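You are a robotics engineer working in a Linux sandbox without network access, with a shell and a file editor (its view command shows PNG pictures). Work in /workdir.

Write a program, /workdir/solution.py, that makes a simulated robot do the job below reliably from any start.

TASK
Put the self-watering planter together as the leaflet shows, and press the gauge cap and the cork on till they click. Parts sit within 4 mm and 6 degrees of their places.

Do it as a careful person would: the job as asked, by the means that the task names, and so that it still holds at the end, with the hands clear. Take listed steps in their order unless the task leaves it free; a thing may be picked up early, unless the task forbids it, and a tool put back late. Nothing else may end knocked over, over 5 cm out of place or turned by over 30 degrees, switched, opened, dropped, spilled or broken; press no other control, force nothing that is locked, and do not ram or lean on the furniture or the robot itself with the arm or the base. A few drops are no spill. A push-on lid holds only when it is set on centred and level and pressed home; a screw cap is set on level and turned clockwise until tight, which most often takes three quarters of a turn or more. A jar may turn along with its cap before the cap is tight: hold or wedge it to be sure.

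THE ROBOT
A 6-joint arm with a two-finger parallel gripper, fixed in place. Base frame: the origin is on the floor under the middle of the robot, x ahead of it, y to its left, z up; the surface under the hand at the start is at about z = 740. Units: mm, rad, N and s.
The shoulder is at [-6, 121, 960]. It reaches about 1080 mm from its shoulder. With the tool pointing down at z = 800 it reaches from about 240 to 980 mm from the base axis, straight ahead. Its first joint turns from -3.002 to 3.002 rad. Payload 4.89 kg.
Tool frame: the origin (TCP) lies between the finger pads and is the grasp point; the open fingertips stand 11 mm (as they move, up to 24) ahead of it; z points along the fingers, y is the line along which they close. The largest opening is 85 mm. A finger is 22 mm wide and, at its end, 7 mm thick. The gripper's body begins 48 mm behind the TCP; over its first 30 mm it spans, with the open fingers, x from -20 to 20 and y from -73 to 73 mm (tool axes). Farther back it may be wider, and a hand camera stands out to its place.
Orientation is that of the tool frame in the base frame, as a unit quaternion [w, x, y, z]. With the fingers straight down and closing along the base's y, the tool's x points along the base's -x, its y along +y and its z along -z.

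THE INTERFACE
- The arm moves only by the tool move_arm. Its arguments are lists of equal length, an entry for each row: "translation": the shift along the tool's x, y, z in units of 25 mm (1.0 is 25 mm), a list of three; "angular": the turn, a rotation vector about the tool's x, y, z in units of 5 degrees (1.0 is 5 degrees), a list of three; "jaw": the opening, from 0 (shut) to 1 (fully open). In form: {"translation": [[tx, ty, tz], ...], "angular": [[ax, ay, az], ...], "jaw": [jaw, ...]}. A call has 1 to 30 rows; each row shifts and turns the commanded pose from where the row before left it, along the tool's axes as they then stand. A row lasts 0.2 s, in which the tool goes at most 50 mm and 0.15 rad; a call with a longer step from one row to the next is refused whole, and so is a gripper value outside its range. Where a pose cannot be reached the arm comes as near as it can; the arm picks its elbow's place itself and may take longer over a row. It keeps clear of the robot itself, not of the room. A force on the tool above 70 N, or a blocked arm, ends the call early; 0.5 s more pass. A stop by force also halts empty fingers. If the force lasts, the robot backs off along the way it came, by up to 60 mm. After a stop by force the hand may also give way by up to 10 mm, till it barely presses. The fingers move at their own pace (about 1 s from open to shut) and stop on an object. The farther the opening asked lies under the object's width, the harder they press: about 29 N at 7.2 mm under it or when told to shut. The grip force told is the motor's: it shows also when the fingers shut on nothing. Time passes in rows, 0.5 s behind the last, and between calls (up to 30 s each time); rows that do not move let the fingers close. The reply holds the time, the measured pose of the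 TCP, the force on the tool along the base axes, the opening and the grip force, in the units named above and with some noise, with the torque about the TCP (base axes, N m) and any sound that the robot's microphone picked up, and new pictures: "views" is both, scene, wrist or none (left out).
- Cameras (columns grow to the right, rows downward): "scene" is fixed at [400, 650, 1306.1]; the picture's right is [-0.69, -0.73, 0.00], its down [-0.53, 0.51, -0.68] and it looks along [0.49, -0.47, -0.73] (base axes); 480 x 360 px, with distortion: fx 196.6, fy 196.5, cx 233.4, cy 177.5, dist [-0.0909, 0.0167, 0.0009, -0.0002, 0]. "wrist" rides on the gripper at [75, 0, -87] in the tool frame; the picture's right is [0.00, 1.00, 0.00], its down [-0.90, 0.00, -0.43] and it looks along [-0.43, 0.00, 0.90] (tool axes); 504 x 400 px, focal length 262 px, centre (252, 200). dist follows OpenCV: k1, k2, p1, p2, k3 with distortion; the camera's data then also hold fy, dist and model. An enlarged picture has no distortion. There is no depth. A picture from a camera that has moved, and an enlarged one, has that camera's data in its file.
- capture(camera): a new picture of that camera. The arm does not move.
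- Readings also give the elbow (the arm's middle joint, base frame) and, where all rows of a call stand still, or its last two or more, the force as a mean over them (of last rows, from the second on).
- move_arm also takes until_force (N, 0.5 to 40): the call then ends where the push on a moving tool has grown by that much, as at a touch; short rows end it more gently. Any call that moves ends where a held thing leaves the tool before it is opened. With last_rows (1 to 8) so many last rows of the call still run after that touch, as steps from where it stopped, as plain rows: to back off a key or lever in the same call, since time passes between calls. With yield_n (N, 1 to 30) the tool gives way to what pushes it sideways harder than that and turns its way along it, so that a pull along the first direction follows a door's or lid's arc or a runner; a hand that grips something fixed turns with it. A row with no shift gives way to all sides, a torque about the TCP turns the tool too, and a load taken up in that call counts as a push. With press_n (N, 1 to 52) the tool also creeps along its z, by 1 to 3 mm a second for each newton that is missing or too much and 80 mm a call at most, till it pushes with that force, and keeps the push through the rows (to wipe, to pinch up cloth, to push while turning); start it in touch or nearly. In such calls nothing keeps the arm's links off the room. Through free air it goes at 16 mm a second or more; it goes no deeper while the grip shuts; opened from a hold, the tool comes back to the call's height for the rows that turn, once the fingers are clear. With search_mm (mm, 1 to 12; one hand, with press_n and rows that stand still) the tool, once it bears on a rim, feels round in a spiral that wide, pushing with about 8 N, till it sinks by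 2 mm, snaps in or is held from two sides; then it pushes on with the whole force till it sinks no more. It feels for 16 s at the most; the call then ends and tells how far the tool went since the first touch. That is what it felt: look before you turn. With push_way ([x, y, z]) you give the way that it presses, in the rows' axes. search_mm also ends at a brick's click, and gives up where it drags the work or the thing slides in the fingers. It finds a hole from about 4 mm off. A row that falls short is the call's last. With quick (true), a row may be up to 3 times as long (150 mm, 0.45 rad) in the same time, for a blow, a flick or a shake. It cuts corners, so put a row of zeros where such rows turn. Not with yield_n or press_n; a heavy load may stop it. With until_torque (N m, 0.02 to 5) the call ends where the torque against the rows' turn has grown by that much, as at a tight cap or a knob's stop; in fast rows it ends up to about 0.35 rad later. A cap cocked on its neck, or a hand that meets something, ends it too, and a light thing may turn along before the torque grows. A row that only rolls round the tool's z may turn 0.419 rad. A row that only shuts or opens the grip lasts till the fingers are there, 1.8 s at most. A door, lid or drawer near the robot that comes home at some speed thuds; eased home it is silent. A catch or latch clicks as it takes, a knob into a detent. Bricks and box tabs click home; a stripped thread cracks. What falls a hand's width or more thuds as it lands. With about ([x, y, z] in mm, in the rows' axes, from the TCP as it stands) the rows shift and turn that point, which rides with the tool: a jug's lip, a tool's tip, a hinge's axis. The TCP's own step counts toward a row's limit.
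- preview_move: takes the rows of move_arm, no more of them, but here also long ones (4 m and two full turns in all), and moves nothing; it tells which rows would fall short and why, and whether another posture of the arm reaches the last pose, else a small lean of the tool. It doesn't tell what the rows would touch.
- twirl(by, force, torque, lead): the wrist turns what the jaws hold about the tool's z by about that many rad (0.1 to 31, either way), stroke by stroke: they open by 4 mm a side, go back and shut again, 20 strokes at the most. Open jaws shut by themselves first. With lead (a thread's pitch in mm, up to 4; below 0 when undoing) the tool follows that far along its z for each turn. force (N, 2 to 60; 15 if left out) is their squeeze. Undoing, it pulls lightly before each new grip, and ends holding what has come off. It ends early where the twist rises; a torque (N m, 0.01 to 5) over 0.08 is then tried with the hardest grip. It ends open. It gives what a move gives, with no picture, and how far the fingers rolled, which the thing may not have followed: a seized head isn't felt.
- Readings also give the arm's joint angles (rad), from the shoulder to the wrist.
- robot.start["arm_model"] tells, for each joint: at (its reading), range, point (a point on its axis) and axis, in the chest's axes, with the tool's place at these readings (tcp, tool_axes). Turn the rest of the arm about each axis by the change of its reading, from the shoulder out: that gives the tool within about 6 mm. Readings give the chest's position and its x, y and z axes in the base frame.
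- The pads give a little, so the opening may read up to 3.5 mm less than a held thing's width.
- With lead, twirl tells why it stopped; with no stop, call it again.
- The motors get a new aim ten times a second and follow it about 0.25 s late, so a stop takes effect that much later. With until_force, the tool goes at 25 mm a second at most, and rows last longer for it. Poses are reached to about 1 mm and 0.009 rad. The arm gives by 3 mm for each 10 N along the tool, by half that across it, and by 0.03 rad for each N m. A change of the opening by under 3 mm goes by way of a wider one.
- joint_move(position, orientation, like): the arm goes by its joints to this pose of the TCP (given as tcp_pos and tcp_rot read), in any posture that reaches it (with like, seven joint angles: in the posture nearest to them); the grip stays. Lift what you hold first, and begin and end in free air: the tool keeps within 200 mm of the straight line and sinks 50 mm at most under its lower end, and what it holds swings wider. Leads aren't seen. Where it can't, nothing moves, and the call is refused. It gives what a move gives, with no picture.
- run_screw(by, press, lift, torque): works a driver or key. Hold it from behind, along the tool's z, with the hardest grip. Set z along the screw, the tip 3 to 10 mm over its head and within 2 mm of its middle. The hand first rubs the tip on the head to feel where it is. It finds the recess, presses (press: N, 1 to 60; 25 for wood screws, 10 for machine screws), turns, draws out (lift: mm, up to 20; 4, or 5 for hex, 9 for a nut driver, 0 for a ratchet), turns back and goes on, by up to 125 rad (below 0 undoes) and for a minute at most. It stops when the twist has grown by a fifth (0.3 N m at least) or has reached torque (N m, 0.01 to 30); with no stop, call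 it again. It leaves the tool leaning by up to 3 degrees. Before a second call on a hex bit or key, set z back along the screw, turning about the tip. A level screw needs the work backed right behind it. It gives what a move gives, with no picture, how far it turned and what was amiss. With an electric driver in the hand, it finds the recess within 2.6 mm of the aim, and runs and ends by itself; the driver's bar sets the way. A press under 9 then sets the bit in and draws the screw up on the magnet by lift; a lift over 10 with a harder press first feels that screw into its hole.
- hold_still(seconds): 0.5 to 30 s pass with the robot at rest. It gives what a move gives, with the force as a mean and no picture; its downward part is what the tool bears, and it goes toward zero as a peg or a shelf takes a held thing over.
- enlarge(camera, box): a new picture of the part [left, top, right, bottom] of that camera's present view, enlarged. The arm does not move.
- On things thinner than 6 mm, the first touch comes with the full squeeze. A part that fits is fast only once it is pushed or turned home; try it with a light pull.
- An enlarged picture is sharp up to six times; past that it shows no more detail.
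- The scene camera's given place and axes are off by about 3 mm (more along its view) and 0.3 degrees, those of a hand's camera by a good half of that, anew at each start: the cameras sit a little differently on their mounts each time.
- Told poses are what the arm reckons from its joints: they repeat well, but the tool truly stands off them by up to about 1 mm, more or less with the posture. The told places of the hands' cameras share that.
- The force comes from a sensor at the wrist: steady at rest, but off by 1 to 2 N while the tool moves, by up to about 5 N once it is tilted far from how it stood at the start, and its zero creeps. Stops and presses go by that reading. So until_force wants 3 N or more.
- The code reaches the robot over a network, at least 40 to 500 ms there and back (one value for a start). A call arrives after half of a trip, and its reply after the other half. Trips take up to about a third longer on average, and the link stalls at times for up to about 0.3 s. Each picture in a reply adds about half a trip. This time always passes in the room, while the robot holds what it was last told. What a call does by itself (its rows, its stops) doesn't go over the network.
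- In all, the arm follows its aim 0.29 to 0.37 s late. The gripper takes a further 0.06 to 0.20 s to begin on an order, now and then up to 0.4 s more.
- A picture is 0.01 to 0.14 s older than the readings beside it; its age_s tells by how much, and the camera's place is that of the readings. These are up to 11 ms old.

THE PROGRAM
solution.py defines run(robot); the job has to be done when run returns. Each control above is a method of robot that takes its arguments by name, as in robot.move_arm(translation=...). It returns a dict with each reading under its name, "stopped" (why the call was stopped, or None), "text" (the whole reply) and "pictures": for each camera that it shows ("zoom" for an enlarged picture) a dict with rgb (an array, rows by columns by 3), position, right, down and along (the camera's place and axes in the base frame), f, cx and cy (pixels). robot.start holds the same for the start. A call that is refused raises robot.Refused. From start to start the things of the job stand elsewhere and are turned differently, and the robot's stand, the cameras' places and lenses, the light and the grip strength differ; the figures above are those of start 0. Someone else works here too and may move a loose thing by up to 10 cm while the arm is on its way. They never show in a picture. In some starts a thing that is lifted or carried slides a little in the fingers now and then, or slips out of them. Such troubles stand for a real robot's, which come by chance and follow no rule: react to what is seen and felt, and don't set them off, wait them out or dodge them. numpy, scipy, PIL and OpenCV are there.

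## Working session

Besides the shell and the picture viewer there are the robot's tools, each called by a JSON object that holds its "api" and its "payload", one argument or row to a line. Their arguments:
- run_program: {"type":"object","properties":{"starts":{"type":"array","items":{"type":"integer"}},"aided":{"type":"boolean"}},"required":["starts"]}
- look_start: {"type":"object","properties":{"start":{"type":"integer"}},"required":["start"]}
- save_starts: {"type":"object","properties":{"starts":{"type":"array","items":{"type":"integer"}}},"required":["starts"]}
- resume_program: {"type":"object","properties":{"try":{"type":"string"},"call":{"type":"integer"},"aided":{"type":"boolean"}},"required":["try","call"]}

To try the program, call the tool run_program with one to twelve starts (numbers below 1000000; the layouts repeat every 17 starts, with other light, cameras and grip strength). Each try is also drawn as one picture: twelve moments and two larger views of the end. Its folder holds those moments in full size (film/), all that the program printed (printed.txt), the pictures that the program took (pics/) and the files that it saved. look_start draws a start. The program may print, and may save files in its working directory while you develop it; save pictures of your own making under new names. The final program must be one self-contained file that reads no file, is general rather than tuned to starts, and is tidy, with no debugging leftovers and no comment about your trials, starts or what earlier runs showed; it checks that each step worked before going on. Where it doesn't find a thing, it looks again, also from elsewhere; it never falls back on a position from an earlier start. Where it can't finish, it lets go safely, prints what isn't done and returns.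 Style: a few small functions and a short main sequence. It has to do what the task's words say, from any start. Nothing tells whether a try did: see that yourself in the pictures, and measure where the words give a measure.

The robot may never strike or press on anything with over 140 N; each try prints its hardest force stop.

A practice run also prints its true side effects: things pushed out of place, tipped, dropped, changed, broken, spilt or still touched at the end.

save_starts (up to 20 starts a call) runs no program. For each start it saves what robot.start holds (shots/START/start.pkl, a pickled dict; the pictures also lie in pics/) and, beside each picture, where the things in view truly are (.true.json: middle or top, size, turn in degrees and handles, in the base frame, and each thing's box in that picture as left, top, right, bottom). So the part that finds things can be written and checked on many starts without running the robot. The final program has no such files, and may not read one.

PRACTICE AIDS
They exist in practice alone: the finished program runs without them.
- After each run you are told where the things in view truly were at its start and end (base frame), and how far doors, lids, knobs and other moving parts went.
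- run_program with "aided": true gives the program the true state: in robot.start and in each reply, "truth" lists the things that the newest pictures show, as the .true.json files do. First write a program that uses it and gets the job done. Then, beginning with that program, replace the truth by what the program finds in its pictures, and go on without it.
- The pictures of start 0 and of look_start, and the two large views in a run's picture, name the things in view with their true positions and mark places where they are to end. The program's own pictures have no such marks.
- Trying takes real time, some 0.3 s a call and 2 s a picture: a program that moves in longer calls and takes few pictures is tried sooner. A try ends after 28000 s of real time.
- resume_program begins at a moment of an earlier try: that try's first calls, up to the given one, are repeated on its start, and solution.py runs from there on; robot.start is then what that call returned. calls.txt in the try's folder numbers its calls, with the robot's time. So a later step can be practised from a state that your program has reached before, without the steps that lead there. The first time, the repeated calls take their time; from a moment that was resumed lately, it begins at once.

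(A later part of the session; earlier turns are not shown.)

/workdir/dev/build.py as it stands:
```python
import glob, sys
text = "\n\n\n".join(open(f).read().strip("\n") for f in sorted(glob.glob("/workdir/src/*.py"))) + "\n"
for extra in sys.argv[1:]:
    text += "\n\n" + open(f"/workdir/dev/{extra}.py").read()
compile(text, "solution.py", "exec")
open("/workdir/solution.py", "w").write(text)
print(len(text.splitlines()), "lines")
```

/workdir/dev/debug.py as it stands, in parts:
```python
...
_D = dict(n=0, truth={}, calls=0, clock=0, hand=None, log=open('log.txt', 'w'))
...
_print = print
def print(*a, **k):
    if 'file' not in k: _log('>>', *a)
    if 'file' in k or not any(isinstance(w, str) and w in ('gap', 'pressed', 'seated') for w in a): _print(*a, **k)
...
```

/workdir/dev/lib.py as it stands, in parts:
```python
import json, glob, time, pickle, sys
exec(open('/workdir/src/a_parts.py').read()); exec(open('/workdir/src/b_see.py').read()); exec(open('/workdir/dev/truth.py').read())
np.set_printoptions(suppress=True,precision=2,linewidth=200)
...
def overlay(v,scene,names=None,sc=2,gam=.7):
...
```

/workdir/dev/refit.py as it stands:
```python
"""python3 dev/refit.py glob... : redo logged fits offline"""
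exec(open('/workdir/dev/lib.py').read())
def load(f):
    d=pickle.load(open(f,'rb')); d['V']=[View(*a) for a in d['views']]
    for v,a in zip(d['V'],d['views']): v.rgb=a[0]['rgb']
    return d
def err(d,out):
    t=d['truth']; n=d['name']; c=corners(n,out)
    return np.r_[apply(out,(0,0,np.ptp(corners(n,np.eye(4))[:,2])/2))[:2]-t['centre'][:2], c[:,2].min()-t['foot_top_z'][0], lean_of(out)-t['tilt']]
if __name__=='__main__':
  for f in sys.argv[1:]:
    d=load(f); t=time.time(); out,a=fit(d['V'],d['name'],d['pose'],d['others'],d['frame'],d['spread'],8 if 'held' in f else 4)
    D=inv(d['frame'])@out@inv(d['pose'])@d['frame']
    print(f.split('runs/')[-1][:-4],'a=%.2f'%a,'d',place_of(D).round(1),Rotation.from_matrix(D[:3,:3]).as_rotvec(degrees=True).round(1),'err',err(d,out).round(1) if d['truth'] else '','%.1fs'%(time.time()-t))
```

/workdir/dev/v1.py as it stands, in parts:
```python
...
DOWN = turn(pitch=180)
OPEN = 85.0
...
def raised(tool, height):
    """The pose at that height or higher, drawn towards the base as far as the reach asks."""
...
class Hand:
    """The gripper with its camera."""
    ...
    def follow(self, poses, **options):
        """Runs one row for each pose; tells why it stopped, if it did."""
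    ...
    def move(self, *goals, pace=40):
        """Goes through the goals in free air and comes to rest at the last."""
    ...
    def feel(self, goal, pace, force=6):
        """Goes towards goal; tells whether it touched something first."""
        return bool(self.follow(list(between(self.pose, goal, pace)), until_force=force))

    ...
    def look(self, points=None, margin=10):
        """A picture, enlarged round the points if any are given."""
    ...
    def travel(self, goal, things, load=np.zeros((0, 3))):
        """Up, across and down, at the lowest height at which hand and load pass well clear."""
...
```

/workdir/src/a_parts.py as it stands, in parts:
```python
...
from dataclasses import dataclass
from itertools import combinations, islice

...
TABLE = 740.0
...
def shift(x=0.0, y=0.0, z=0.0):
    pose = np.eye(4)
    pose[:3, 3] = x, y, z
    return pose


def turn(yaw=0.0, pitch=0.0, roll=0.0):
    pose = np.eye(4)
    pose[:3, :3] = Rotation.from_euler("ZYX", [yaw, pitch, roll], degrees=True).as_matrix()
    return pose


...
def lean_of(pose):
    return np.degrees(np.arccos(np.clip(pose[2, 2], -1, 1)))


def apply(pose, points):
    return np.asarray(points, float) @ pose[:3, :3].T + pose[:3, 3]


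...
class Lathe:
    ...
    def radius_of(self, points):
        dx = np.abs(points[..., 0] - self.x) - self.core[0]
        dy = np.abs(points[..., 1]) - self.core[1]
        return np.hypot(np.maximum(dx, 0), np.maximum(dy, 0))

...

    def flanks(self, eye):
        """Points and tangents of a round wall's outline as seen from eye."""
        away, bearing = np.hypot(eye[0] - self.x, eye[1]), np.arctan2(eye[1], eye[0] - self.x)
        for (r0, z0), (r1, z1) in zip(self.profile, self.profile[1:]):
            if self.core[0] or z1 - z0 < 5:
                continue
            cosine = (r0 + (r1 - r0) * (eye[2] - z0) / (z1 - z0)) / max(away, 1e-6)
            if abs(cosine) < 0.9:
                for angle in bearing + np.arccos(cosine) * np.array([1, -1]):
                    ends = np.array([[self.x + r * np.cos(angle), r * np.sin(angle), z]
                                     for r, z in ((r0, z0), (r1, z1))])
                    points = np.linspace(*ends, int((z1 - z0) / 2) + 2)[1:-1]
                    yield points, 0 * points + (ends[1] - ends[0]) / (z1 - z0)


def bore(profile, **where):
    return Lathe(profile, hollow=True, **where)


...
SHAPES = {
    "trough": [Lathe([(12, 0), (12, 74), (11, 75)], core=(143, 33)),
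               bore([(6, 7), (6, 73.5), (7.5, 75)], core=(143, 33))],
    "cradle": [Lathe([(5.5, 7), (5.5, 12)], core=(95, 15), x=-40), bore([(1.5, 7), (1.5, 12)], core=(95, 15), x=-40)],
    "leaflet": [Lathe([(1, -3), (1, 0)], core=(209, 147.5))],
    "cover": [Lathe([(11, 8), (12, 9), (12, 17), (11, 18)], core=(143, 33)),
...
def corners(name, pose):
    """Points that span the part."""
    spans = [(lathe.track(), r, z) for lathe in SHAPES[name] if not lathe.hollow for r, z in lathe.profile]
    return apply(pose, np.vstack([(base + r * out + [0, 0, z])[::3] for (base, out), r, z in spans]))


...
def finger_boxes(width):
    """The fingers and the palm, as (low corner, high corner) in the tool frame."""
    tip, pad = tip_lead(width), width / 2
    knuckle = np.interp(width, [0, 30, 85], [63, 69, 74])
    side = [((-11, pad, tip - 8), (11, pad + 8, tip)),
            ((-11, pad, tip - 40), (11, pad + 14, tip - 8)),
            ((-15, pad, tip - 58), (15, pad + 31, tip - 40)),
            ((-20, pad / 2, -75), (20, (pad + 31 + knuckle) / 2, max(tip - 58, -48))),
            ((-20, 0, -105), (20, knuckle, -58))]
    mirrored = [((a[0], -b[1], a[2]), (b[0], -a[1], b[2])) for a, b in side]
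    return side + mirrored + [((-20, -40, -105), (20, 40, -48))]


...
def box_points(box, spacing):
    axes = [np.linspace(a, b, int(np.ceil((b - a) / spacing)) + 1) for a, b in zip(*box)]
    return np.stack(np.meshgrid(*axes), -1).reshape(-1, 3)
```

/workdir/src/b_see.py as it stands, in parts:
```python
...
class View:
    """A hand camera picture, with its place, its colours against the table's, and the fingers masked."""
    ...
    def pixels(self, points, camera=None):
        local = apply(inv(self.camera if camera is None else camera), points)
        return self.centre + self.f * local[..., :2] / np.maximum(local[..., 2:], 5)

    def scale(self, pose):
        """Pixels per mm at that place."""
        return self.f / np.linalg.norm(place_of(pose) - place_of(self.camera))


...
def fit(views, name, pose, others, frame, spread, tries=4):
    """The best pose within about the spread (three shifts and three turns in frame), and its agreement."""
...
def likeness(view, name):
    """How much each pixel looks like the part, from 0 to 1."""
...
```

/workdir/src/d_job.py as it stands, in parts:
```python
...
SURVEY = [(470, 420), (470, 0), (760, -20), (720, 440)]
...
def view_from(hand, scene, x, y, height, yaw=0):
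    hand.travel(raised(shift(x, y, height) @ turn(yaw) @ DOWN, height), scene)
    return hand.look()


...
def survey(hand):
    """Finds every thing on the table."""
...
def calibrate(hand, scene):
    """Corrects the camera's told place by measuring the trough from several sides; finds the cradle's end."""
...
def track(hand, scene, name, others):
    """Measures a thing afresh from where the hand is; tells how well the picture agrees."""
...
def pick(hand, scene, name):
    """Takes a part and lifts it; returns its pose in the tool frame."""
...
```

View /tmp/m.png

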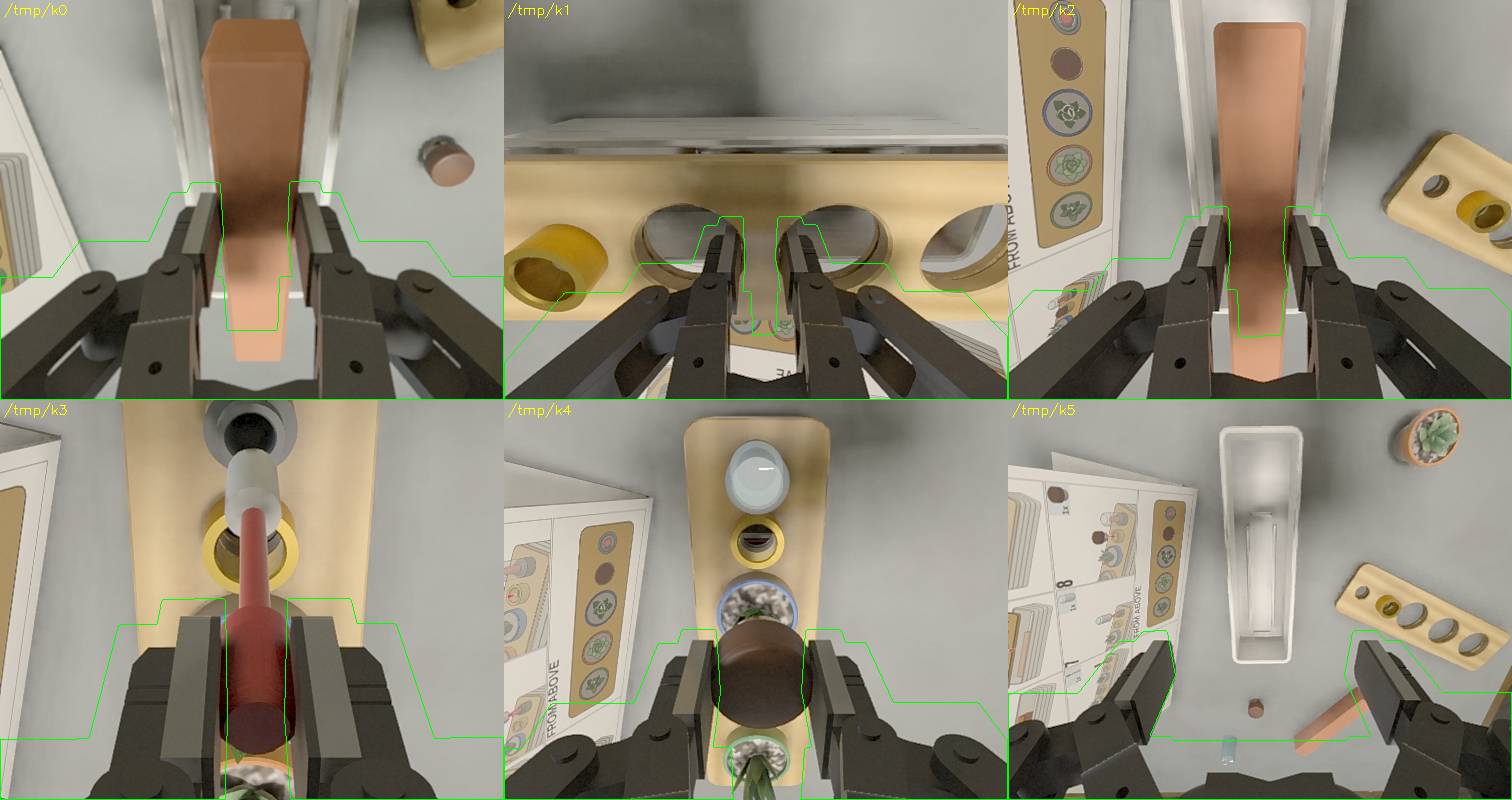

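```bash
cd /workdir && cat > dev/heldstat.py <<'EOF'
"""python3 dev/heldstat.py 'glob' : refit and print errors against truth"""
exec(open('/workdir/dev/refit.py').read().split("if __name__")[0])
rows=[]
for g in sys.argv[1:]:
  for f in sorted(glob.glob(g)):
    d=load(f)
    if not d['truth']: continue
    n=d['name']; o,a=fit(d['V'],n,d['pose'],d['others'],d['frame'],d['spread'],8 if 'held' in f else 4)
    H=corners(n,np.eye(4))[:,2].max()
    e=apply(o,(0,0,H/2))-d['truth']['centre']
    rows.append([*e,lean_of(o),d['truth']['tilt'],a])
    print('%-44s'%f[5:-4],np.array(rows[-1]).round(1))
r=np.array(rows); print('mean',r.mean(0),'sd',r.std(0))
EOF
python3 - <<'EOF'
p='/workdir/src/a_parts.py'; s=open(p).read()
s=s.replace("""            ((-20, pad / 2, -75), (20, (pad + 31 + knuckle) / 2, max(tip - 58, -48))),
            ((-20, 0, -105), (20, knuckle, -58))]""","""            ((-20, pad, -75), (20, (pad + 31 + knuckle) / 2, max(tip - 58, -48))),
            ((-20, 0, -105), (20, knuckle, -58))]""")
s=s.replace("[((-20, -40, -105), (20, 40, -48))]","[((-20, -40, -105), (20, 40, -54))]")
a=s.index("    def flanks("); b=s.index("def bore(")
s=s[:a]+'''    def flanks(self, eye):
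        """Points and tangents of the walls' outlines as seen from eye."""
        centres = {(self.x + a * self.core[0], b * self.core[1]) for a in (1, -1) for b in (1, -1)}
        for (x, y), ((r0, z0), (r1, z1)) in product(centres, zip(self.profile, self.profile[1:])):
            away, bearing = np.hypot(eye[0] - x, eye[1] - y), np.arctan2(eye[1] - y, eye[0] - x)
            if z1 - z0 < 5 or abs(cosine := (r0 + (r1 - r0) * (eye[2] - z0) / (z1 - z0)) / (away + 1e-6)) > 0.9:
                continue
            for angle in bearing + np.arccos(cosine) * np.array([1, -1]):
                ends = np.array([[x + r * np.cos(angle), y + r * np.sin(angle), z] for r, z in ((r0, z0), (r1, z1))])
                if self.radius_of(ends[0]) > r0 - 0.01:
                    points = np.linspace(*ends, int((z1 - z0) / 2) + 2)[1:-1]
                    yield points, 0 * points + (ends[1] - ends[0]) / (z1 - z0)


'''+s[b:]
s=s.replace("from itertools import combinations, islice","from itertools import combinations, islice, product")
open(p,'w').write(s)
EOF
OMP_NUM_THREADS=1 python3 dev/heldstat.py 'runs/01[1-5]*/f*held_wick.pkl' 'runs/01[1-5]*/f*place_wick.pkl'
```

```text
011_start4/f026_measure_held_wick            [-0.4  0.8  0.4  0.5  0.   0.9]
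011_start4/f027_measure_held_wick            [-0.4 -3.   0.6  0.5  0.   0.9]
012_start0/f022_measure_held_wick            [0.3 0.4 0.2 1.3 1.  0.9]
012_start1/f025_measure_held_wick            [-0.6  0.9  0.2  0.3  0.   0.9]
012_start1/f026_measure_held_wick            [-0.4  0.3 -0.1  0.3  0.   0.9]
012_start1/f027_measure_held_wick            [-0.5  0.5  0.8  0.2  0.   0.9]
012_start2/f030_measure_held_wick            [-0.9  0.9 -1.1  0.3  0.   0.8]
012_start3/f024_measure_held_wick            [-0.5  0.8  0.5  0.1  0.   0.9]
012_start3/f025_measure_held_wick            [0.2 0.7 0.2 1.6 2.  0.9]
012_start3/f026_measure_held_wick            [0.3 0.2 0.2 1.8 2.  0.9]
012_start5/f029_measure_held_wick            [-1.7 -0.1 -0.4  2.3  2.   0.9]
012_start6/f025_measure_held_wick            [0.1 0.3 0.3 0.2 0.  0.9]
013_start1/f026_measure_held_wick            [-0.6  0.3 -0.1  0.2  0.   0.9]
014_start1/f026_measure_held_wick            [-0.4 -0.2  0.9  0.4  0.   0.9]
015_start0/f024_measure_held_wick            [ 0.2 -0.4 -0.3  0.3  0.   0.9]
015_start2/f030_measure_held_wick            [-1.2  0.8 -0.2  4.8  5.   0.8]
015_start3/f024_measure_held_wick            [ 0.  -0.4  0.6  0.5  0.   0.9]
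015_start5/f031_measure_held_wick            [-1.1  0.2 -0.3  0.5  0.   0.9]
015_start6/f028_measure_held_wick            [-0.3  0.2 -0.2  0.2  0.   0.9]
015_start7/f027_measure_held_wick            [-0.2  0.3 -1.2  3.3  4.   0.7]
015_start7/f028_measure_held_wick            [-1.1  1.5 -3.1 10.6 14.   0.6]
015_start7/f029_measure_held_wick            [ 0.9 -0.3 12.1  0.5 14.   0.5]
011_start4/f028_place_wick                   [-0.2  0.6  0.6  0.2  0.   0.9]
012_start0/f023_place_wick                   [ 0.3 -0.2  0.3  0.5  0.   0.9]
012_start2/f031_place_wick                   [-0.8  1.9 -2.3  2.1  0.   0.7]
012_start5/f030_place_wick                   [-0.8 -0.4  0.   0.1  0.   0.8]
012_start6/f026_place_wick                   [ 0.8 -0.2 -0.2  0.3  0.   0.8]
013_start1/f027_place_wick                   [0.3 0.3 0.5 0.4 0.  0.9]
014_start1/f027_place_wick                   [-0.3  0.2  1.2  0.2  0.   0.9]
015_start0/f025_place_wick                   [0.3 0.2 0.2 0.3 0.  0.9]
015_start2/f031_place_wick                   [ 0.2  8.2 -1.5  2.9  0.   0.9]
015_start3/f025_place_wick                   [-0.3  0.1  0.7  0.2  0.   0.8]
015_start5/f032_place_wick                   [-0.9 -0.2 -0.5  0.7  0.   0.9]
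015_start6/f029_place_wick                   [-0.3 -0.6  0.   0.4  0.   0.8]
mean [-0.29  0.43  0.27  1.14  1.29  0.85] sd [0.58 1.55 2.24 1.96 3.38 0.09]
```

```bash
cd /workdir && cat > solution.py <<'EOF'
def show(tag, r):
    print(tag, r['clock'], r['tcp_pos'], r['wrist_force'], r['width'], r['stopped'], '|', r['text'][:0], [l for l in r['text'].split('\n') if 'sank' in l or 'search' in l or 'felt' in l])
def run(robot):
    z = [[0, 0, 0]]
    r = robot.move_arm(translation=z * 3, angular=z * 3, jaw=[0] * 3, press_n=10, search_mm=3); show('search', r)
    print(r['text'])
    r = robot.move_arm(translation=[[0, 0, .1]] * 30, angular=z * 30, jaw=[0] * 30, until_force=8); show('feel', r)
    r = robot.hold_still(seconds=.6); show('hold', r)
EOF
```

```text
(no output)
```

{"api": "resume_program", "payload": {
  "try": "015_start6",
  "call": 125
}}

```text
start 6: the program ran to its end; ended at 267 s after 3 calls; force stops 0; side effects: planter tube is still touched; picture: runs/016_start6/film.png
truly, at the start (base frame, mm): clay wick middle [390.0, 564.0, 758.0], turned 138.0 degrees; bamboo cover middle [461.0, 213.0, 758.0], turned -79.0 degrees; green potted succulent middle [876.0, -92.0, 795.0], turned 141.0 degrees; orange potted succulent middle [683.0, -127.0, 782.0], turned 93.0 degrees; blue potted succulent middle [508.0, -60.0, 789.0], turned -99.0 degrees; gauge tube middle [713.0, -262.0, 788.0], turned -126.0 degrees; red float middle [773.0, -101.0, 803.0], turned -85.0 degrees; gauge cap middle [679.0, 463.0, 765.0], turned -53.0 degrees; filler cork middle [642.0, 399.0, 755.0], turned 4.0 degrees; gauge holder middle [770.0, -69.0, 758.0], turned -85.0 degrees
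truly, at the end (base frame, mm): bamboo cover middle [670.0, 149.0, 827.0], turned -90.0 degrees; green potted succulent middle [671.0, 257.0, 840.0], turned -173.0 degrees; orange potted succulent middle [671.0, 189.0, 827.0], turned 139.0 degrees; blue potted succulent middle [671.0, 121.0, 834.0], turned -54.0 degrees; gauge tube middle [670.0, 21.0, 805.0], turned -83.0 degrees; gauge cap middle [679.0, 463.0, 765.0], turned -53.0 degrees; filler cork middle [642.0, 399.0, 755.0], turned 4.0 degrees; ceramic trough middle [670.0, 150.0, 777.0], turned -90.0 degrees; gauge holder middle [770.0, -69.0, 758.0], turned -85.0 degrees; planter leaflet middle [879.0, 317.0, 873.0], turned -80.0 degrees
search 264.9 [669.8, 19.1, 852.0] [0.2, 0.2, -0.9] 30.4 stopped in row 3: it sank and bears again, or is held from two sides; the commanded pose is now the measured one |  ['stopped in row 3: it sank and bears again, or is held from two sides; the commanded pose is now the measured one']
clock: 264.9
tcp_pos: [669.8, 19.1, 852.0]
tcp_rot: [-0.005, 0.713, -0.702, 0.0]
wrist_force: [0.2, 0.2, -0.9]
mean force: [-0.96, 0.44, 3.9]
torque: [-0.03, 0.03, 0.0]
width: 30.4
grip_force: 32.3
joint angles: [-0.194, 0.461, 0.0, 1.792, 2.258, 1.562, -1.78]
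elbow: [247.1, -28.9, 1341.0]
joints allow a turn about the tool's z of: [4.712, -1.222]
the tool went since the first touch: [-1.9, -3.1, 0.0]
chest position: [-0.1, 0.2, 960.0]
chest axes: [[1.0, -0.0001, 0.0], [0.0001, 1.0, 0.0], [0.0, 0.0, 1.0]]
stopped in row 3: it sank and bears again, or is held from two sides; the commanded pose is now the measured one
feel 266.1 [669.9, 19.1, 851.9] [-0.4, 0.4, -0.5] 30.4 stopped in row 3: the force on the tool changed by as much as was asked; the commanded pose now lies on the row's line, as far along as the tool got |  []
hold 267.3 [669.9, 19.1, 851.9] [-0.6, 0.2, -0.3] 30.4 None |  []
```

```bash
cd /workdir && cat > solution.py <<'EOF'
def show(tag, r):
    print(tag, r['clock'], r['tcp_pos'], r['tcp_rot'], r['wrist_force'], r.get('mean force'), r['width'], (r['stopped'] or '')[:60])
def run(robot):
    z = [[0, 0, 0]]
    for k in range(5):
        r = robot.move_arm(translation=[[0, 0, .06]] + z, angular=z * 2, jaw=[0] * 2); show('step', r)
    r = robot.move_arm(translation=[[0, 0, .1]] * 30, angular=z * 30, jaw=[0] * 30, until_force=8); show('feel', r)
    r = robot.hold_still(seconds=.6); show('hold', r)
EOF
```

```text
(no output)
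```

{"api": "resume_program", "payload": {
  "try": "015_start6",
  "call": 125
}}

```text
start 6: the program ran to its end; ended at 266 s after 7 calls; force stops 0; side effects: planter tube is still touched; picture: runs/017_start6/film.png
truly, at the start (base frame, mm): clay wick middle [390.0, 564.0, 758.0], turned 138.0 degrees; bamboo cover middle [461.0, 213.0, 758.0], turned -79.0 degrees; green potted succulent middle [876.0, -92.0, 795.0], turned 141.0 degrees; orange potted succulent middle [683.0, -127.0, 782.0], turned 93.0 degrees; blue potted succulent middle [508.0, -60.0, 789.0], turned -99.0 degrees; gauge tube middle [713.0, -262.0, 788.0], turned -126.0 degrees; red float middle [773.0, -101.0, 803.0], turned -85.0 degrees; gauge cap middle [679.0, 463.0, 765.0], turned -53.0 degrees; filler cork middle [642.0, 399.0, 755.0], turned 4.0 degrees; gauge holder middle [770.0, -69.0, 758.0], turned -85.0 degrees
truly, at the end (base frame, mm): bamboo cover middle [671.0, 150.0, 827.0], turned -90.0 degrees; green potted succulent middle [671.0, 258.0, 840.0], turned -173.0 degrees; orange potted succulent middle [672.0, 190.0, 827.0], turned 138.0 degrees; blue potted succulent middle [671.0, 122.0, 834.0], turned -54.0 degrees; gauge tube middle [671.0, 23.0, 805.0], turned -81.0 degrees; gauge cap middle [679.0, 463.0, 765.0], turned -53.0 degrees; filler cork middle [642.0, 399.0, 755.0], turned 4.0 degrees; ceramic trough middle [670.0, 150.0, 777.0], turned -90.0 degrees; gauge holder middle [770.0, -69.0, 758.0], turned -85.0 degrees; planter leaflet middle [879.0, 317.0, 873.0], turned -80.0 degrees
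step 255.0 [671.6, 22.1, 917.3] [0.0, 0.707, -0.707, 0.001] [-0.4, -0.1, -0.8] None 30.4 
step 256.1 [671.6, 22.4, 915.2] [0.0, 0.707, -0.707, 0.001] [-0.4, 0.0, -0.8] None 30.4 
step 257.2 [671.4, 22.4, 913.9] [0.0, 0.707, -0.707, 0.001] [-0.3, 0.2, -0.6] None 30.4 
step 258.3 [671.6, 22.4, 912.7] [0.0, 0.707, -0.707, 0.001] [-0.3, -0.3, -0.2] None 30.4 
step 259.4 [671.3, 22.2, 910.7] [0.0, 0.707, -0.707, 0.001] [-0.4, 0.0, -0.5] None 30.4 
feel 265.3 [671.7, 22.4, 852.0] [0.0, 0.707, -0.707, 0.001] [-0.3, 0.3, 0.2] None 30.4 stopped in row 27: the force on the tool changed by as much 
hold 266.4 [671.7, 22.4, 852.0] [0.0, 0.707, -0.707, 0.001] [-0.3, 0.1, -0.2] [-0.31, 0.3, -0.12] 30.4
```

```bash
cd /workdir
cat > dev/drop.py <<'EOF'
def _run(robot):
    hand = Hand(robot)
    scene = survey(hand)
    calibrate(hand, scene)
    rng = np.random.default_rng(int(scene['cork'][0, 3]))
    before = dict(scene)
    for name in ['wick', 'green', 'orange', 'blue', 'tube', 'float', 'cap', 'cork']:
        try:
            pick(hand, scene, name)
            hand.move(raised(shift(z=rng.uniform(20, 60)) @ hand.pose @ turn(pitch=rng.choice([-1, 1]) * rng.uniform(5, 20), roll=rng.uniform(-8, 8)), 0))
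            hand.opening = OPEN
            hand.follow([hand.pose] * 8)
        except Trouble as e:
            print(name, str(e)[:60]); hand.opening = OPEN
        hand.move(raised(hand.pose, 1000))
    hand.move(raised(hand.pose, 1130))
    out = dict(before=before, table=scene.table, survey=[view_from(hand, scene, x, y, 1130).args for x, y in SURVEY], near={}, close={})
    for name in ['wick', 'green', 'orange', 'blue', 'tube', 'float', 'cap', 'cork']:
        t = _D['truth'][name]; x, y, z = t['centre']
        _print(name, t['centre'], t['yaw'], t['tilt'], end='; ')
        if t['tilt'] < 20 or z < 700: continue
        out['near'][name] = []; out['close'][name] = []
        for yaw in (-60, 30, 120):
            try:
                hand.travel(raised(shift(x, y, 950) @ turn(yaw) @ DOWN, 950), {'leaflet': scene['leaflet']})
            except Trouble: continue
            out['near'][name].append(hand.look().args)
            out['close'][name].append(hand.look(box_points(((x - 65, y - 65, 750), (x + 65, y + 65, 770)), 200)).args)
    out['truth'] = _D['truth']
    pickle.dump(out, open('lying.pkl', 'wb'))
EOF
python3 dev/build.py debug drop
```

```text
996 lines
```

{"api": "run_program", "payload": {
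  "starts": [8],
  "aided": true
}}

```text
start 8: the program crashed; ended at 147 s after 62 calls; force stops 0; side effects: none; picture: runs/018_start8/film.png
truly, at the start (base frame, mm): clay wick middle [498.0, 693.0, 758.0], turned 141.0 degrees; bamboo cover middle [421.0, 309.0, 758.0], turned -118.0 degrees; green potted succulent middle [839.0, -56.0, 795.0], turned 16.0 degrees; orange potted succulent middle [421.0, -14.0, 782.0], turned 154.0 degrees; blue potted succulent middle [451.0, 90.0, 789.0], turned 19.0 degrees; gauge tube middle [770.0, 365.0, 788.0], turned -16.0 degrees; red float middle [620.0, -11.0, 803.0], turned -94.0 degrees; gauge cap middle [735.0, 563.0, 765.0], turned -171.0 degrees; filler cork middle [674.0, 508.0, 755.0], turned 168.0 degrees; ceramic trough middle [670.0, 300.0, 777.0], turned -90.0 degrees; gauge holder middle [623.0, 20.0, 758.0], turned -94.0 degrees
truly, at the end (base frame, mm): clay wick middle [489.0, 705.0, 758.0], turned 140.0 degrees; bamboo cover middle [421.0, 309.0, 758.0], turned -118.0 degrees; green potted succulent middle [741.0, -20.0, 770.0], turned 108.0 degrees; orange potted succulent middle [348.0, -114.0, 767.0], turned -90.0 degrees; blue potted succulent middle [391.0, 67.0, 769.0], turned 61.0 degrees; gauge tube middle [771.0, 370.0, 788.0], turned -20.0 degrees; red float middle [620.0, -11.0, 803.0], turned -94.0 degrees; gauge cap middle [735.0, 563.0, 765.0], turned -171.0 degrees; filler cork middle [674.0, 508.0, 755.0], turned 168.0 degrees; planter leaflet middle [911.0, 434.0, 873.0], turned -90.0 degrees; ceramic trough middle [670.0, 300.0, 777.0], turned -90.0 degrees; gauge holder middle [623.0, 20.0, 758.0], turned -94.0 degrees
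Traceback (most recent call last):
  File "solution.py", line 962, in run
    try: _run(_Spy(robot))
         ~~~~^^^^^^^^^^^^^
  File "solution.py", line 975, in _run
    pick(hand, scene, name)
    ~~~~^^^^^^^^^^^^^^^^^^^
  File "solution.py", line 828, in pick
    grip = choose_grip(scene, name)
  File "solution.py", line 818, in choose_grip
    grip, gap = roomiest(grips(name, scene[name]), room, 12)
                ~~~~~~~~^^^^^^^^^^^^^^^^^^^^^^^^^^^^^^^^^^^^
  File "solution.py", line 794, in roomiest
    best = max(best, (option, room(option)), key=lambda pair: pair[1])
                              ~~~~^^^^^^^^
  File "solution.py", line 816, in room
    return min(gap, 3 * placing(scene, name, inv(grip))[1]) if gap > 0 else gap
                        ~~~~~~~^^^^^^^^^^^^^^^^^^^^^^^^
  File "solution.py", line 803, in placing
    seat = seat_of(scene, name)
  File "solution.py", line 769, in seat_of
    return scene[step.base] @ shift(x=step.seat[0], z=step.seat[1])
           ~~~~~^^^^^^^^^^^
KeyError: 'tube'
```

```bash
cd /workdir && sed -i 's/^        hand.move(raised(hand.pose, 1000))/        scene[name] = before[name]; hand.move(raised(hand.pose, 1000))/' dev/drop.py && python3 dev/build.py debug drop
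```

```text
996 lines
```

{"api": "run_program", "payload": {
  "starts": [8,9,10],
  "aided": true
}}

```text
start 8: the program ran to its end; ended at 319 s after 158 calls; force stops 0; side effects: none; picture: runs/019_start8/film.png
truly, at the start (base frame, mm): clay wick middle [498.0, 693.0, 758.0], turned 141.0 degrees; bamboo cover middle [421.0, 309.0, 758.0], turned -118.0 degrees; green potted succulent middle [839.0, -56.0, 795.0], turned 16.0 degrees; orange potted succulent middle [421.0, -14.0, 782.0], turned 154.0 degrees; blue potted succulent middle [451.0, 90.0, 789.0], turned 19.0 degrees; gauge tube middle [770.0, 365.0, 788.0], turned -16.0 degrees; red float middle [620.0, -11.0, 803.0], turned -94.0 degrees; gauge cap middle [735.0, 563.0, 765.0], turned -171.0 degrees; filler cork middle [674.0, 508.0, 755.0], turned 168.0 degrees; ceramic trough middle [670.0, 300.0, 777.0], turned -90.0 degrees; gauge holder middle [623.0, 20.0, 758.0], turned -94.0 degrees
truly, at the end (base frame, mm): clay wick middle [491.0, 699.0, 758.0], turned 141.0 degrees; bamboo cover middle [421.0, 309.0, 758.0], turned -118.0 degrees; green potted succulent middle [791.0, -13.0, 770.0], turned 45.0 degrees; orange potted succulent middle [425.0, 37.0, 767.0], turned 178.0 degrees; blue potted succulent middle [510.0, 148.0, 769.0], turned -6.0 degrees; gauge tube middle [748.0, 391.0, 753.0], turned 171.0 degrees; red float middle [602.0, -49.0, 771.0], turned 15.0 degrees; gauge cap middle [796.0, 506.0, 755.0], turned 170.0 degrees; filler cork middle [672.0, 500.0, 755.0], turned 164.0 degrees; planter leaflet middle [911.0, 434.0, 873.0], turned -90.0 degrees; ceramic trough middle [670.0, 300.0, 777.0], turned -90.0 degrees
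green the arm was stopped on its way (stopped in row 4: the held t
wick [491.0, 699.0, 758.0] 141.0 0; green [791.0, -13.0, 770.0] 45.0 79; orange [425.0, 37.0, 767.0] 178.0 79; blue [510.0, 148.0, 769.0] -6.0 79; tube [748.0, 391.0, 753.0] 171.0 87; float [602.0, -49.0, 771.0] 15.0 117; cap [796.0, 506.0, 755.0] 170.0 90; cork [672.0, 500.0, 755.0] 164.0 0;

start 9: the program ran to its end; ended at 341 s after 160 calls; force stops 0; side effects: none; picture: runs/019_start9/film.png
truly, at the start (base frame, mm): clay wick middle [719.0, 647.0, 758.0], turned -87.0 degrees; bamboo cover middle [510.0, 271.0, 758.0], turned 146.0 degrees; green potted succulent middle [895.0, -89.0, 795.0], turned 35.0 degrees; orange potted succulent middle [538.0, -13.0, 782.0], turned 38.0 degrees; blue potted succulent middle [765.0, -133.0, 789.0], turned 52.0 degrees; gauge tube middle [869.0, 106.0, 788.0], turned -38.0 degrees; red float middle [777.0, -25.0, 803.0], turned -99.0 degrees; gauge cap middle [587.0, 435.0, 765.0], turned 62.0 degrees; filler cork middle [814.0, 448.0, 755.0], turned 104.0 degrees
truly, at the end (base frame, mm): clay wick middle [721.0, 668.0, 758.0], turned -95.0 degrees; bamboo cover middle [510.0, 271.0, 758.0], turned 146.0 degrees; green potted succulent middle [825.0, -136.0, 770.0], turned -18.0 degrees; orange potted succulent middle [723.0, -9.0, 768.0], turned -39.0 degrees; blue potted succulent middle [746.0, -220.0, 769.0], turned -7.0 degrees; gauge tube middle [879.0, 118.0, 788.0], turned -29.0 degrees; red float middle [751.0, 31.0, 771.0], turned 142.0 degrees; gauge cap middle [615.0, 415.0, 756.0], turned 56.0 degrees; filler cork middle [751.0, 453.0, 754.0], turned -20.0 degrees; planter leaflet middle [960.0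, 379.0, 873.0], turned -88.0 degrees; ceramic trough middle [770.0, 250.0, 777.0], turned -90.0 degrees
wick [721.0, 668.0, 758.0] -95.0 0; green [825.0, -136.0, 770.0] -18.0 79; orange [723.0, -9.0, 768.0] -39.0 79; blue [746.0, -220.0, 769.0] -7.0 79; tube [879.0, 118.0, 788.0] -29.0 0; float [751.0, 31.0, 771.0] 142.0 117; cap [615.0, 415.0, 756.0] 56.0 90; cork [751.0, 453.0, 754.0] -20.0 180;

start 10: the program ran to its end; ended at 294 s after 155 calls; force stops 0; side effects: none; picture: runs/019_start10/film.png
truly, at the start (base frame, mm): clay wick middle [737.0, 499.0, 758.0], turned 30.0 degrees; bamboo cover middle [500.0, 170.0, 758.0], turned -28.0 degrees; green potted succulent middle [878.0, 152.0, 795.0], turned 82.0 degrees; orange potted succulent middle [661.0, -114.0, 782.0], turned 126.0 degrees; blue potted succulent middle [874.0, -187.0, 789.0], turned -118.0 degrees; gauge tube middle [606.0, 20.0, 788.0], turned -168.0 degrees; red float middle [839.0, -63.0, 803.0], turned -94.0 degrees; gauge cap middle [566.0, 472.0, 765.0], turned -91.0 degrees; filler cork middle [863.0, 397.0, 755.0], turned -78.0 degrees
truly, at the end (base frame, mm): clay wick middle [731.0, 493.0, 758.0], turned 30.0 degrees; bamboo cover middle [500.0, 170.0, 758.0], turned -28.0 degrees; green potted succulent middle [884.0, 242.0, 770.0], turned 8.0 degrees; orange potted succulent middle [657.0, -165.0, 767.0], turned 168.0 degrees; blue potted succulent middle [778.0, -204.0, 769.0], turned -1.0 degrees; gauge tube middle [604.0, 8.0, 788.0], turned 180.0 degrees; red float middle [796.0, -90.0, 771.0], turned -48.0 degrees; gauge cap middle [552.0, 443.0, 756.0], turned -24.0 degrees; filler cork middle [921.0, 383.0, 758.0], turned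 -138.0 degrees; ceramic trough middle [770.0, 200.0, 777.0], turned -90.0 degrees; planter leaflet middle [1044.0, 218.0, 873.0], turned -87.0 degrees; gauge holder middle [841.0, -31.0, 758.0], turned -94.0 degrees
wick [731.0, 493.0, 758.0] 30.0 0; green [884.0, 242.0, 770.0] 8.0 79; orange [657.0, -165.0, 767.0] 168.0 79; blue [778.0, -204.0, 769.0] -1.0 79; tube [604.0, 8.0, 788.0] 180.0 0; float [796.0, -90.0, 771.0] -48.0 117; cap [552.0, 443.0, 756.0] -24.0 90; cork [921.0, 383.0, 758.0] -138.0 160;
```

```bash
cd /workdir && cat > /tmp/t3.py <<'EOF'
exec(open('/workdir/dev/refit.py').read().split("if __name__")[0])
ims=[]
for s in (8,9,10):
    d=pickle.load(open(f'runs/019_start{s}/lying.pkl','rb'))
    for n,vs in d['close'].items():
        if not vs: continue
        im=np.clip((vs[0][0]['rgb'][:,:,::-1]/255.)**.7*255,0,255).astype(np.uint8)
        im=cv2.resize(im,(336,267),interpolation=cv2.INTER_AREA); cv2.putText(im,f'{s} {n}',(3,14),0,.5,(0,255,255),1); ims.append(im)
print(d['truth']['cork'],d['truth']['float'])
while len(ims)%5: ims.append(ims[0]*0)
cv2.imwrite('/tmp/m.png',np.vstack([np.hstack(ims[i:i+5]) for i in range(0,len(ims),5)]))
EOF
OMP_NUM_THREADS=1 python3 /tmp/t3.py; grep -B6 "held thing left" runs/019_start8/log.txt | cut -c1-160 | head -8
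```

```text
{'name': 'filler cork', 'centre': [921.0, 383.0, 758.0], 'size': [32.0, 32.0, 29.0], 'yaw': -138.0, 'tilt': 160, 'foot_top_z': [737.0, 780.0]} {'name': 'red float', 'centre': [796.0, -90.0, 771.0], 'size': [14.0, 14.0, 114.0], 'yaw': -48.0, 'tilt': 117, 'foot_top_z': [736.0, 806.0]}
[29 79s]       mv 2  [839.7, -56.1, 850.9] F [0.0, -0.4, 0.1] w 76.4   
[30 82s]       mv 10 {'until_force': 6} [838.7, -57.2, 806.1] F [0.1, -0.5, 0.0] w 76.4   
[31 84s]       mv 2  [838.5, -57.2, 806.1] F [-0.1, -0.3, 0.0] w 56.4   
[32 86s]    truth green [839.0, -56.0, 795.0] -> [839.0, -56.0, 845.0] 16.0 0 [790.0, 900.0]
[32 86s]       mv 5  [838.6, -56.8, 855.9] F [-0.3, -0.6, -1.6] w 56.4   
[33 88s]    truth green [839.0, -56.0, 845.0] -> [791.0, -13.0, 770.0] 45.0 79 [721.0, 819.0]
[33 88s]       mv 4  [838.9, -56.8, 892.6] F [0.0, -0.3, -0.6] w 0.0  stopped in row 4: the held thing left the tool; the commanded pose is now the measured one
```

View /tmp/m.png

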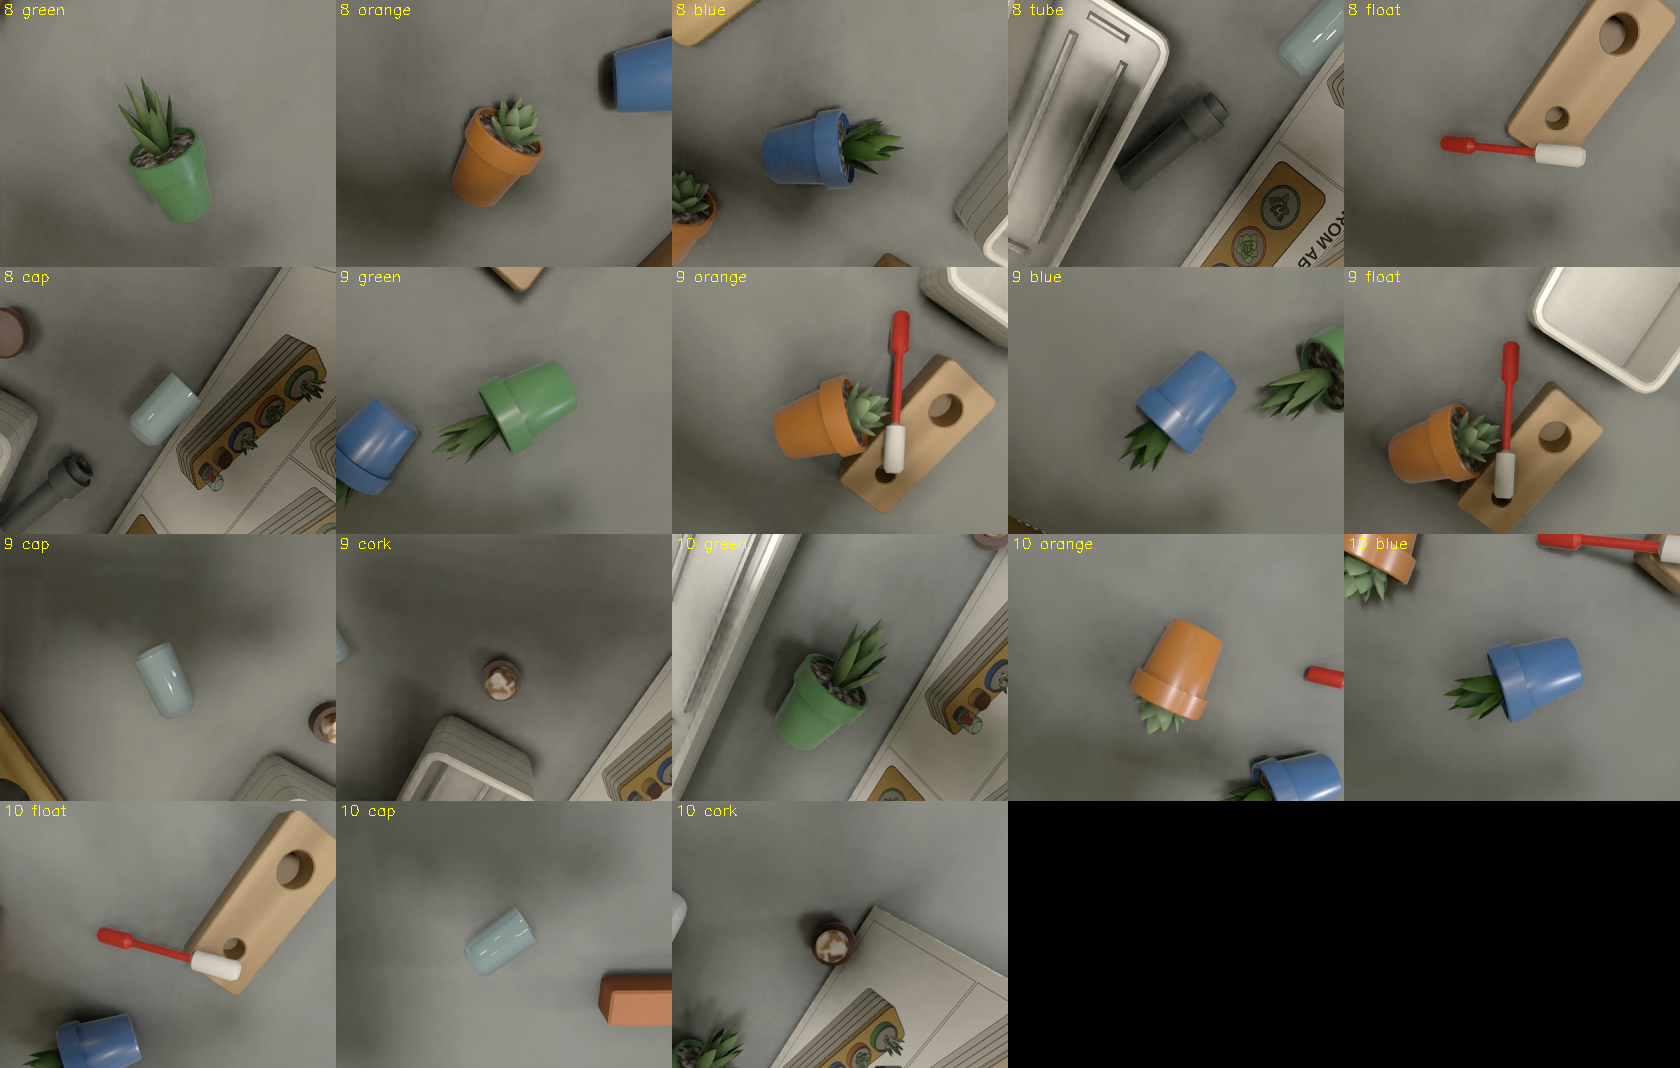

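```bash
cd /workdir
cat > /tmp/t4.py <<'EOF'
exec(open('/workdir/dev/refit.py').read().split("if __name__")[0])
LEANS={'green':[0,79],'orange':[0,79],'blue':[0,79],'tube':[0,86.5],'float':[0,63,90,117],'cap':[0,90,180],'cork':[0,68,90,180]}
def resting(name, lean):
    points = corners(name, turn(pitch=lean))
    return shift(-(points[:,0].min()+points[:,0].max())/2*(lean%180>0), 0, -points[:,2].min()) @ turn(pitch=lean)
def outline_contrast(views,name,pose,others):
    tot=0
    for v in views:
        m=np.ones_like(v.free)
        for lathe in SHAPES[name]:
            if lathe.sharp and not lathe.hollow:
                base,out=lathe.track()
                rings=[base+r*out+[0,0,z] for r,z in lathe.profile if not (name=='float' and z<33)]
                for pair in zip(rings,rings[1:]):
                    cv2.fillConvexPoly(m,cv2.convexHull(np.rint(v.pixels(apply(pose,np.vstack(pair)))).astype(np.int32)),0)
        gap=cv2.distanceTransform(m,cv2.DIST_L2,3)/v.scale(pose)
        if not hasattr(v,'L'): v.L=likeness(v,name)
        a=(gap==0)&(v.free>0); b=(gap>0)&(gap<8)&(v.free>0)
        tot+=v.L[a].sum()/(a.sum()+1)-v.L[b].sum()/(b.sum()+1)
    return tot/len(views)
ims=[]
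rng=np.random.default_rng(0)
for s in (8,9,10):
    d=pickle.load(open(f'runs/019_start{s}/lying.pkl','rb'))
    others={k:d['before'][k] for k in ('trough','leaflet','cover','holder')}
    for n,vs in d['close'].items():
        V=[View(*a) for a in vs]
        for v,a in zip(V,vs): v.rgb=a[0]['rgb']
        t=d['truth'][n]; c=np.array(t['centre'][:2])+rng.uniform(-6,6,2); t0=time.time()
        res=[]
        for lean in LEANS[n]:
            for yaw in (range(0,360,30) if lean%180 else [0]):
                p=shift(*c,TABLE)@turn(yaw)@resting(n,lean)
                fr=shift(*c,TABLE+15)@turn(yaw)
                o,a=fit(V,n,p,others,fr,(12,12,2,0,5,17*(lean%180>0)),1)
                res.append((a,outline_contrast(V,n,o,others),lean,yaw,o))
        res.sort(key=lambda r:-r[0]*r[1])
        H=corners(n,np.eye(4))[:,2].max(); o=res[0][4]
        rest=[r for r in res if r[4][:3,2]@o[:3,2]<.9]
        r2=max(rest,key=lambda r:r[0])
        print(s,n,len(V),'err',(apply(o,(0,0,H/2))-t['centre']).round(1),'lean %.0f/%d'%(lean_of(o),t['tilt']),'best %.2f %.2f'%res[0][:2],'next %.2f %.2f %d'%rest[0][:3],'edgy %.2f %.2f %d'%r2[:3],'%.0fs'%(time.time()-t0),flush=True)
        ims.append(cv2.resize(overlay(V[0],{**others,n:o},[n]),(336,267),interpolation=cv2.INTER_AREA))
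while len(ims)%5: ims.append(ims[0]*0)
cv2.imwrite('/tmp/m.png',np.vstack([np.hstack(ims[i:i+5]) for i in range(0,len(ims),5)]))
EOF
OMP_NUM_THREADS=1 python3 /tmp/t4.py
```

```text
8 green 3 err [-0.8  0.3 -0.7] lean 78/79 best 0.60 0.76 next 0.29 0.49 0 edgy 0.29 0.49 0 3s
8 orange 3 err [0.  0.4 0.5] lean 79/79 best 0.63 0.70 next 0.25 0.49 79 edgy 0.28 0.43 79 2s
8 blue 3 err [ 0.5  0.2 -1. ] lean 79/79 best 0.61 0.89 next 0.24 0.42 79 edgy 0.28 0.22 79 2s
8 tube 3 err [-0.  -0.2  0.1] lean 86/87 best 0.72 0.23 next 0.46 0.19 86 edgy 0.46 0.19 86 3s
8 float 3 err [-0.6 -0.2 -1.5] lean 117/117 best 0.64 0.93 next 0.35 0.52 90 edgy 0.50 0.28 63 6s
8 cap 3 err [ 0.   0.3 -0.5] lean 89/90 best 0.60 0.96 next 0.48 0.85 90 edgy 0.48 0.85 90 2s
9 green 3 err [-0.1 -1.7 -0.8] lean 78/79 best 0.58 0.78 next 0.27 0.30 79 edgy 0.27 0.30 79 2s
9 orange 3 err [ 0.7 -1.2  0.4] lean 77/79 best 0.55 0.58 next 0.21 0.37 0 edgy 0.27 -0.03 79 3s
9 blue 3 err [ 0.1 -2.2  0.1] lean 77/79 best 0.59 0.76 next 0.22 0.50 0 edgy 0.22 0.27 79 2s
9 float 3 err [ 0.2 -1.   0.1] lean 118/117 best 0.66 0.91 next 0.44 0.26 63 edgy 0.44 0.26 63 6s
9 cap 3 err [ 1.  -1.  -0.6] lean 89/90 best 0.51 0.92 next 0.41 0.81 90 edgy 0.41 0.81 90 2s
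9 cork 3 err [ 1.4 -0.9 -0.3] lean 178/180 best 0.64 0.49 next 0.36 0.42 68 edgy 0.40 0.27 0 4s
10 green 3 err [-0.3  0.8 -1. ] lean 78/79 best 0.63 0.70 next 0.24 0.35 79 edgy 0.28 0.05 79 2s
10 orange 3 err [ 0.9 -0.  -1.1] lean 78/79 best 0.60 0.69 next 0.23 0.45 79 edgy 0.23 0.45 79 2s
10 blue 3 err [ 0.9  0.7 -1.2] lean 79/79 best 0.61 0.80 next 0.21 0.53 0 edgy 0.25 0.17 79 2s
10 float 3 err [ 0.6  0.2 -1.6] lean 117/117 best 0.65 0.94 next 0.35 0.54 90 edgy 0.48 0.29 63 6s
10 cap 3 err [-0.4  0.1 -3.3] lean 90/90 best 0.50 0.94 next 0.40 0.92 90 edgy 0.40 0.92 90 3s
10 cork 3 err [ 0.1  1.8 -2.3] lean 171/160 best 0.52 0.49 next 0.45 0.51 0 edgy 0.45 0.51 0 4s
```

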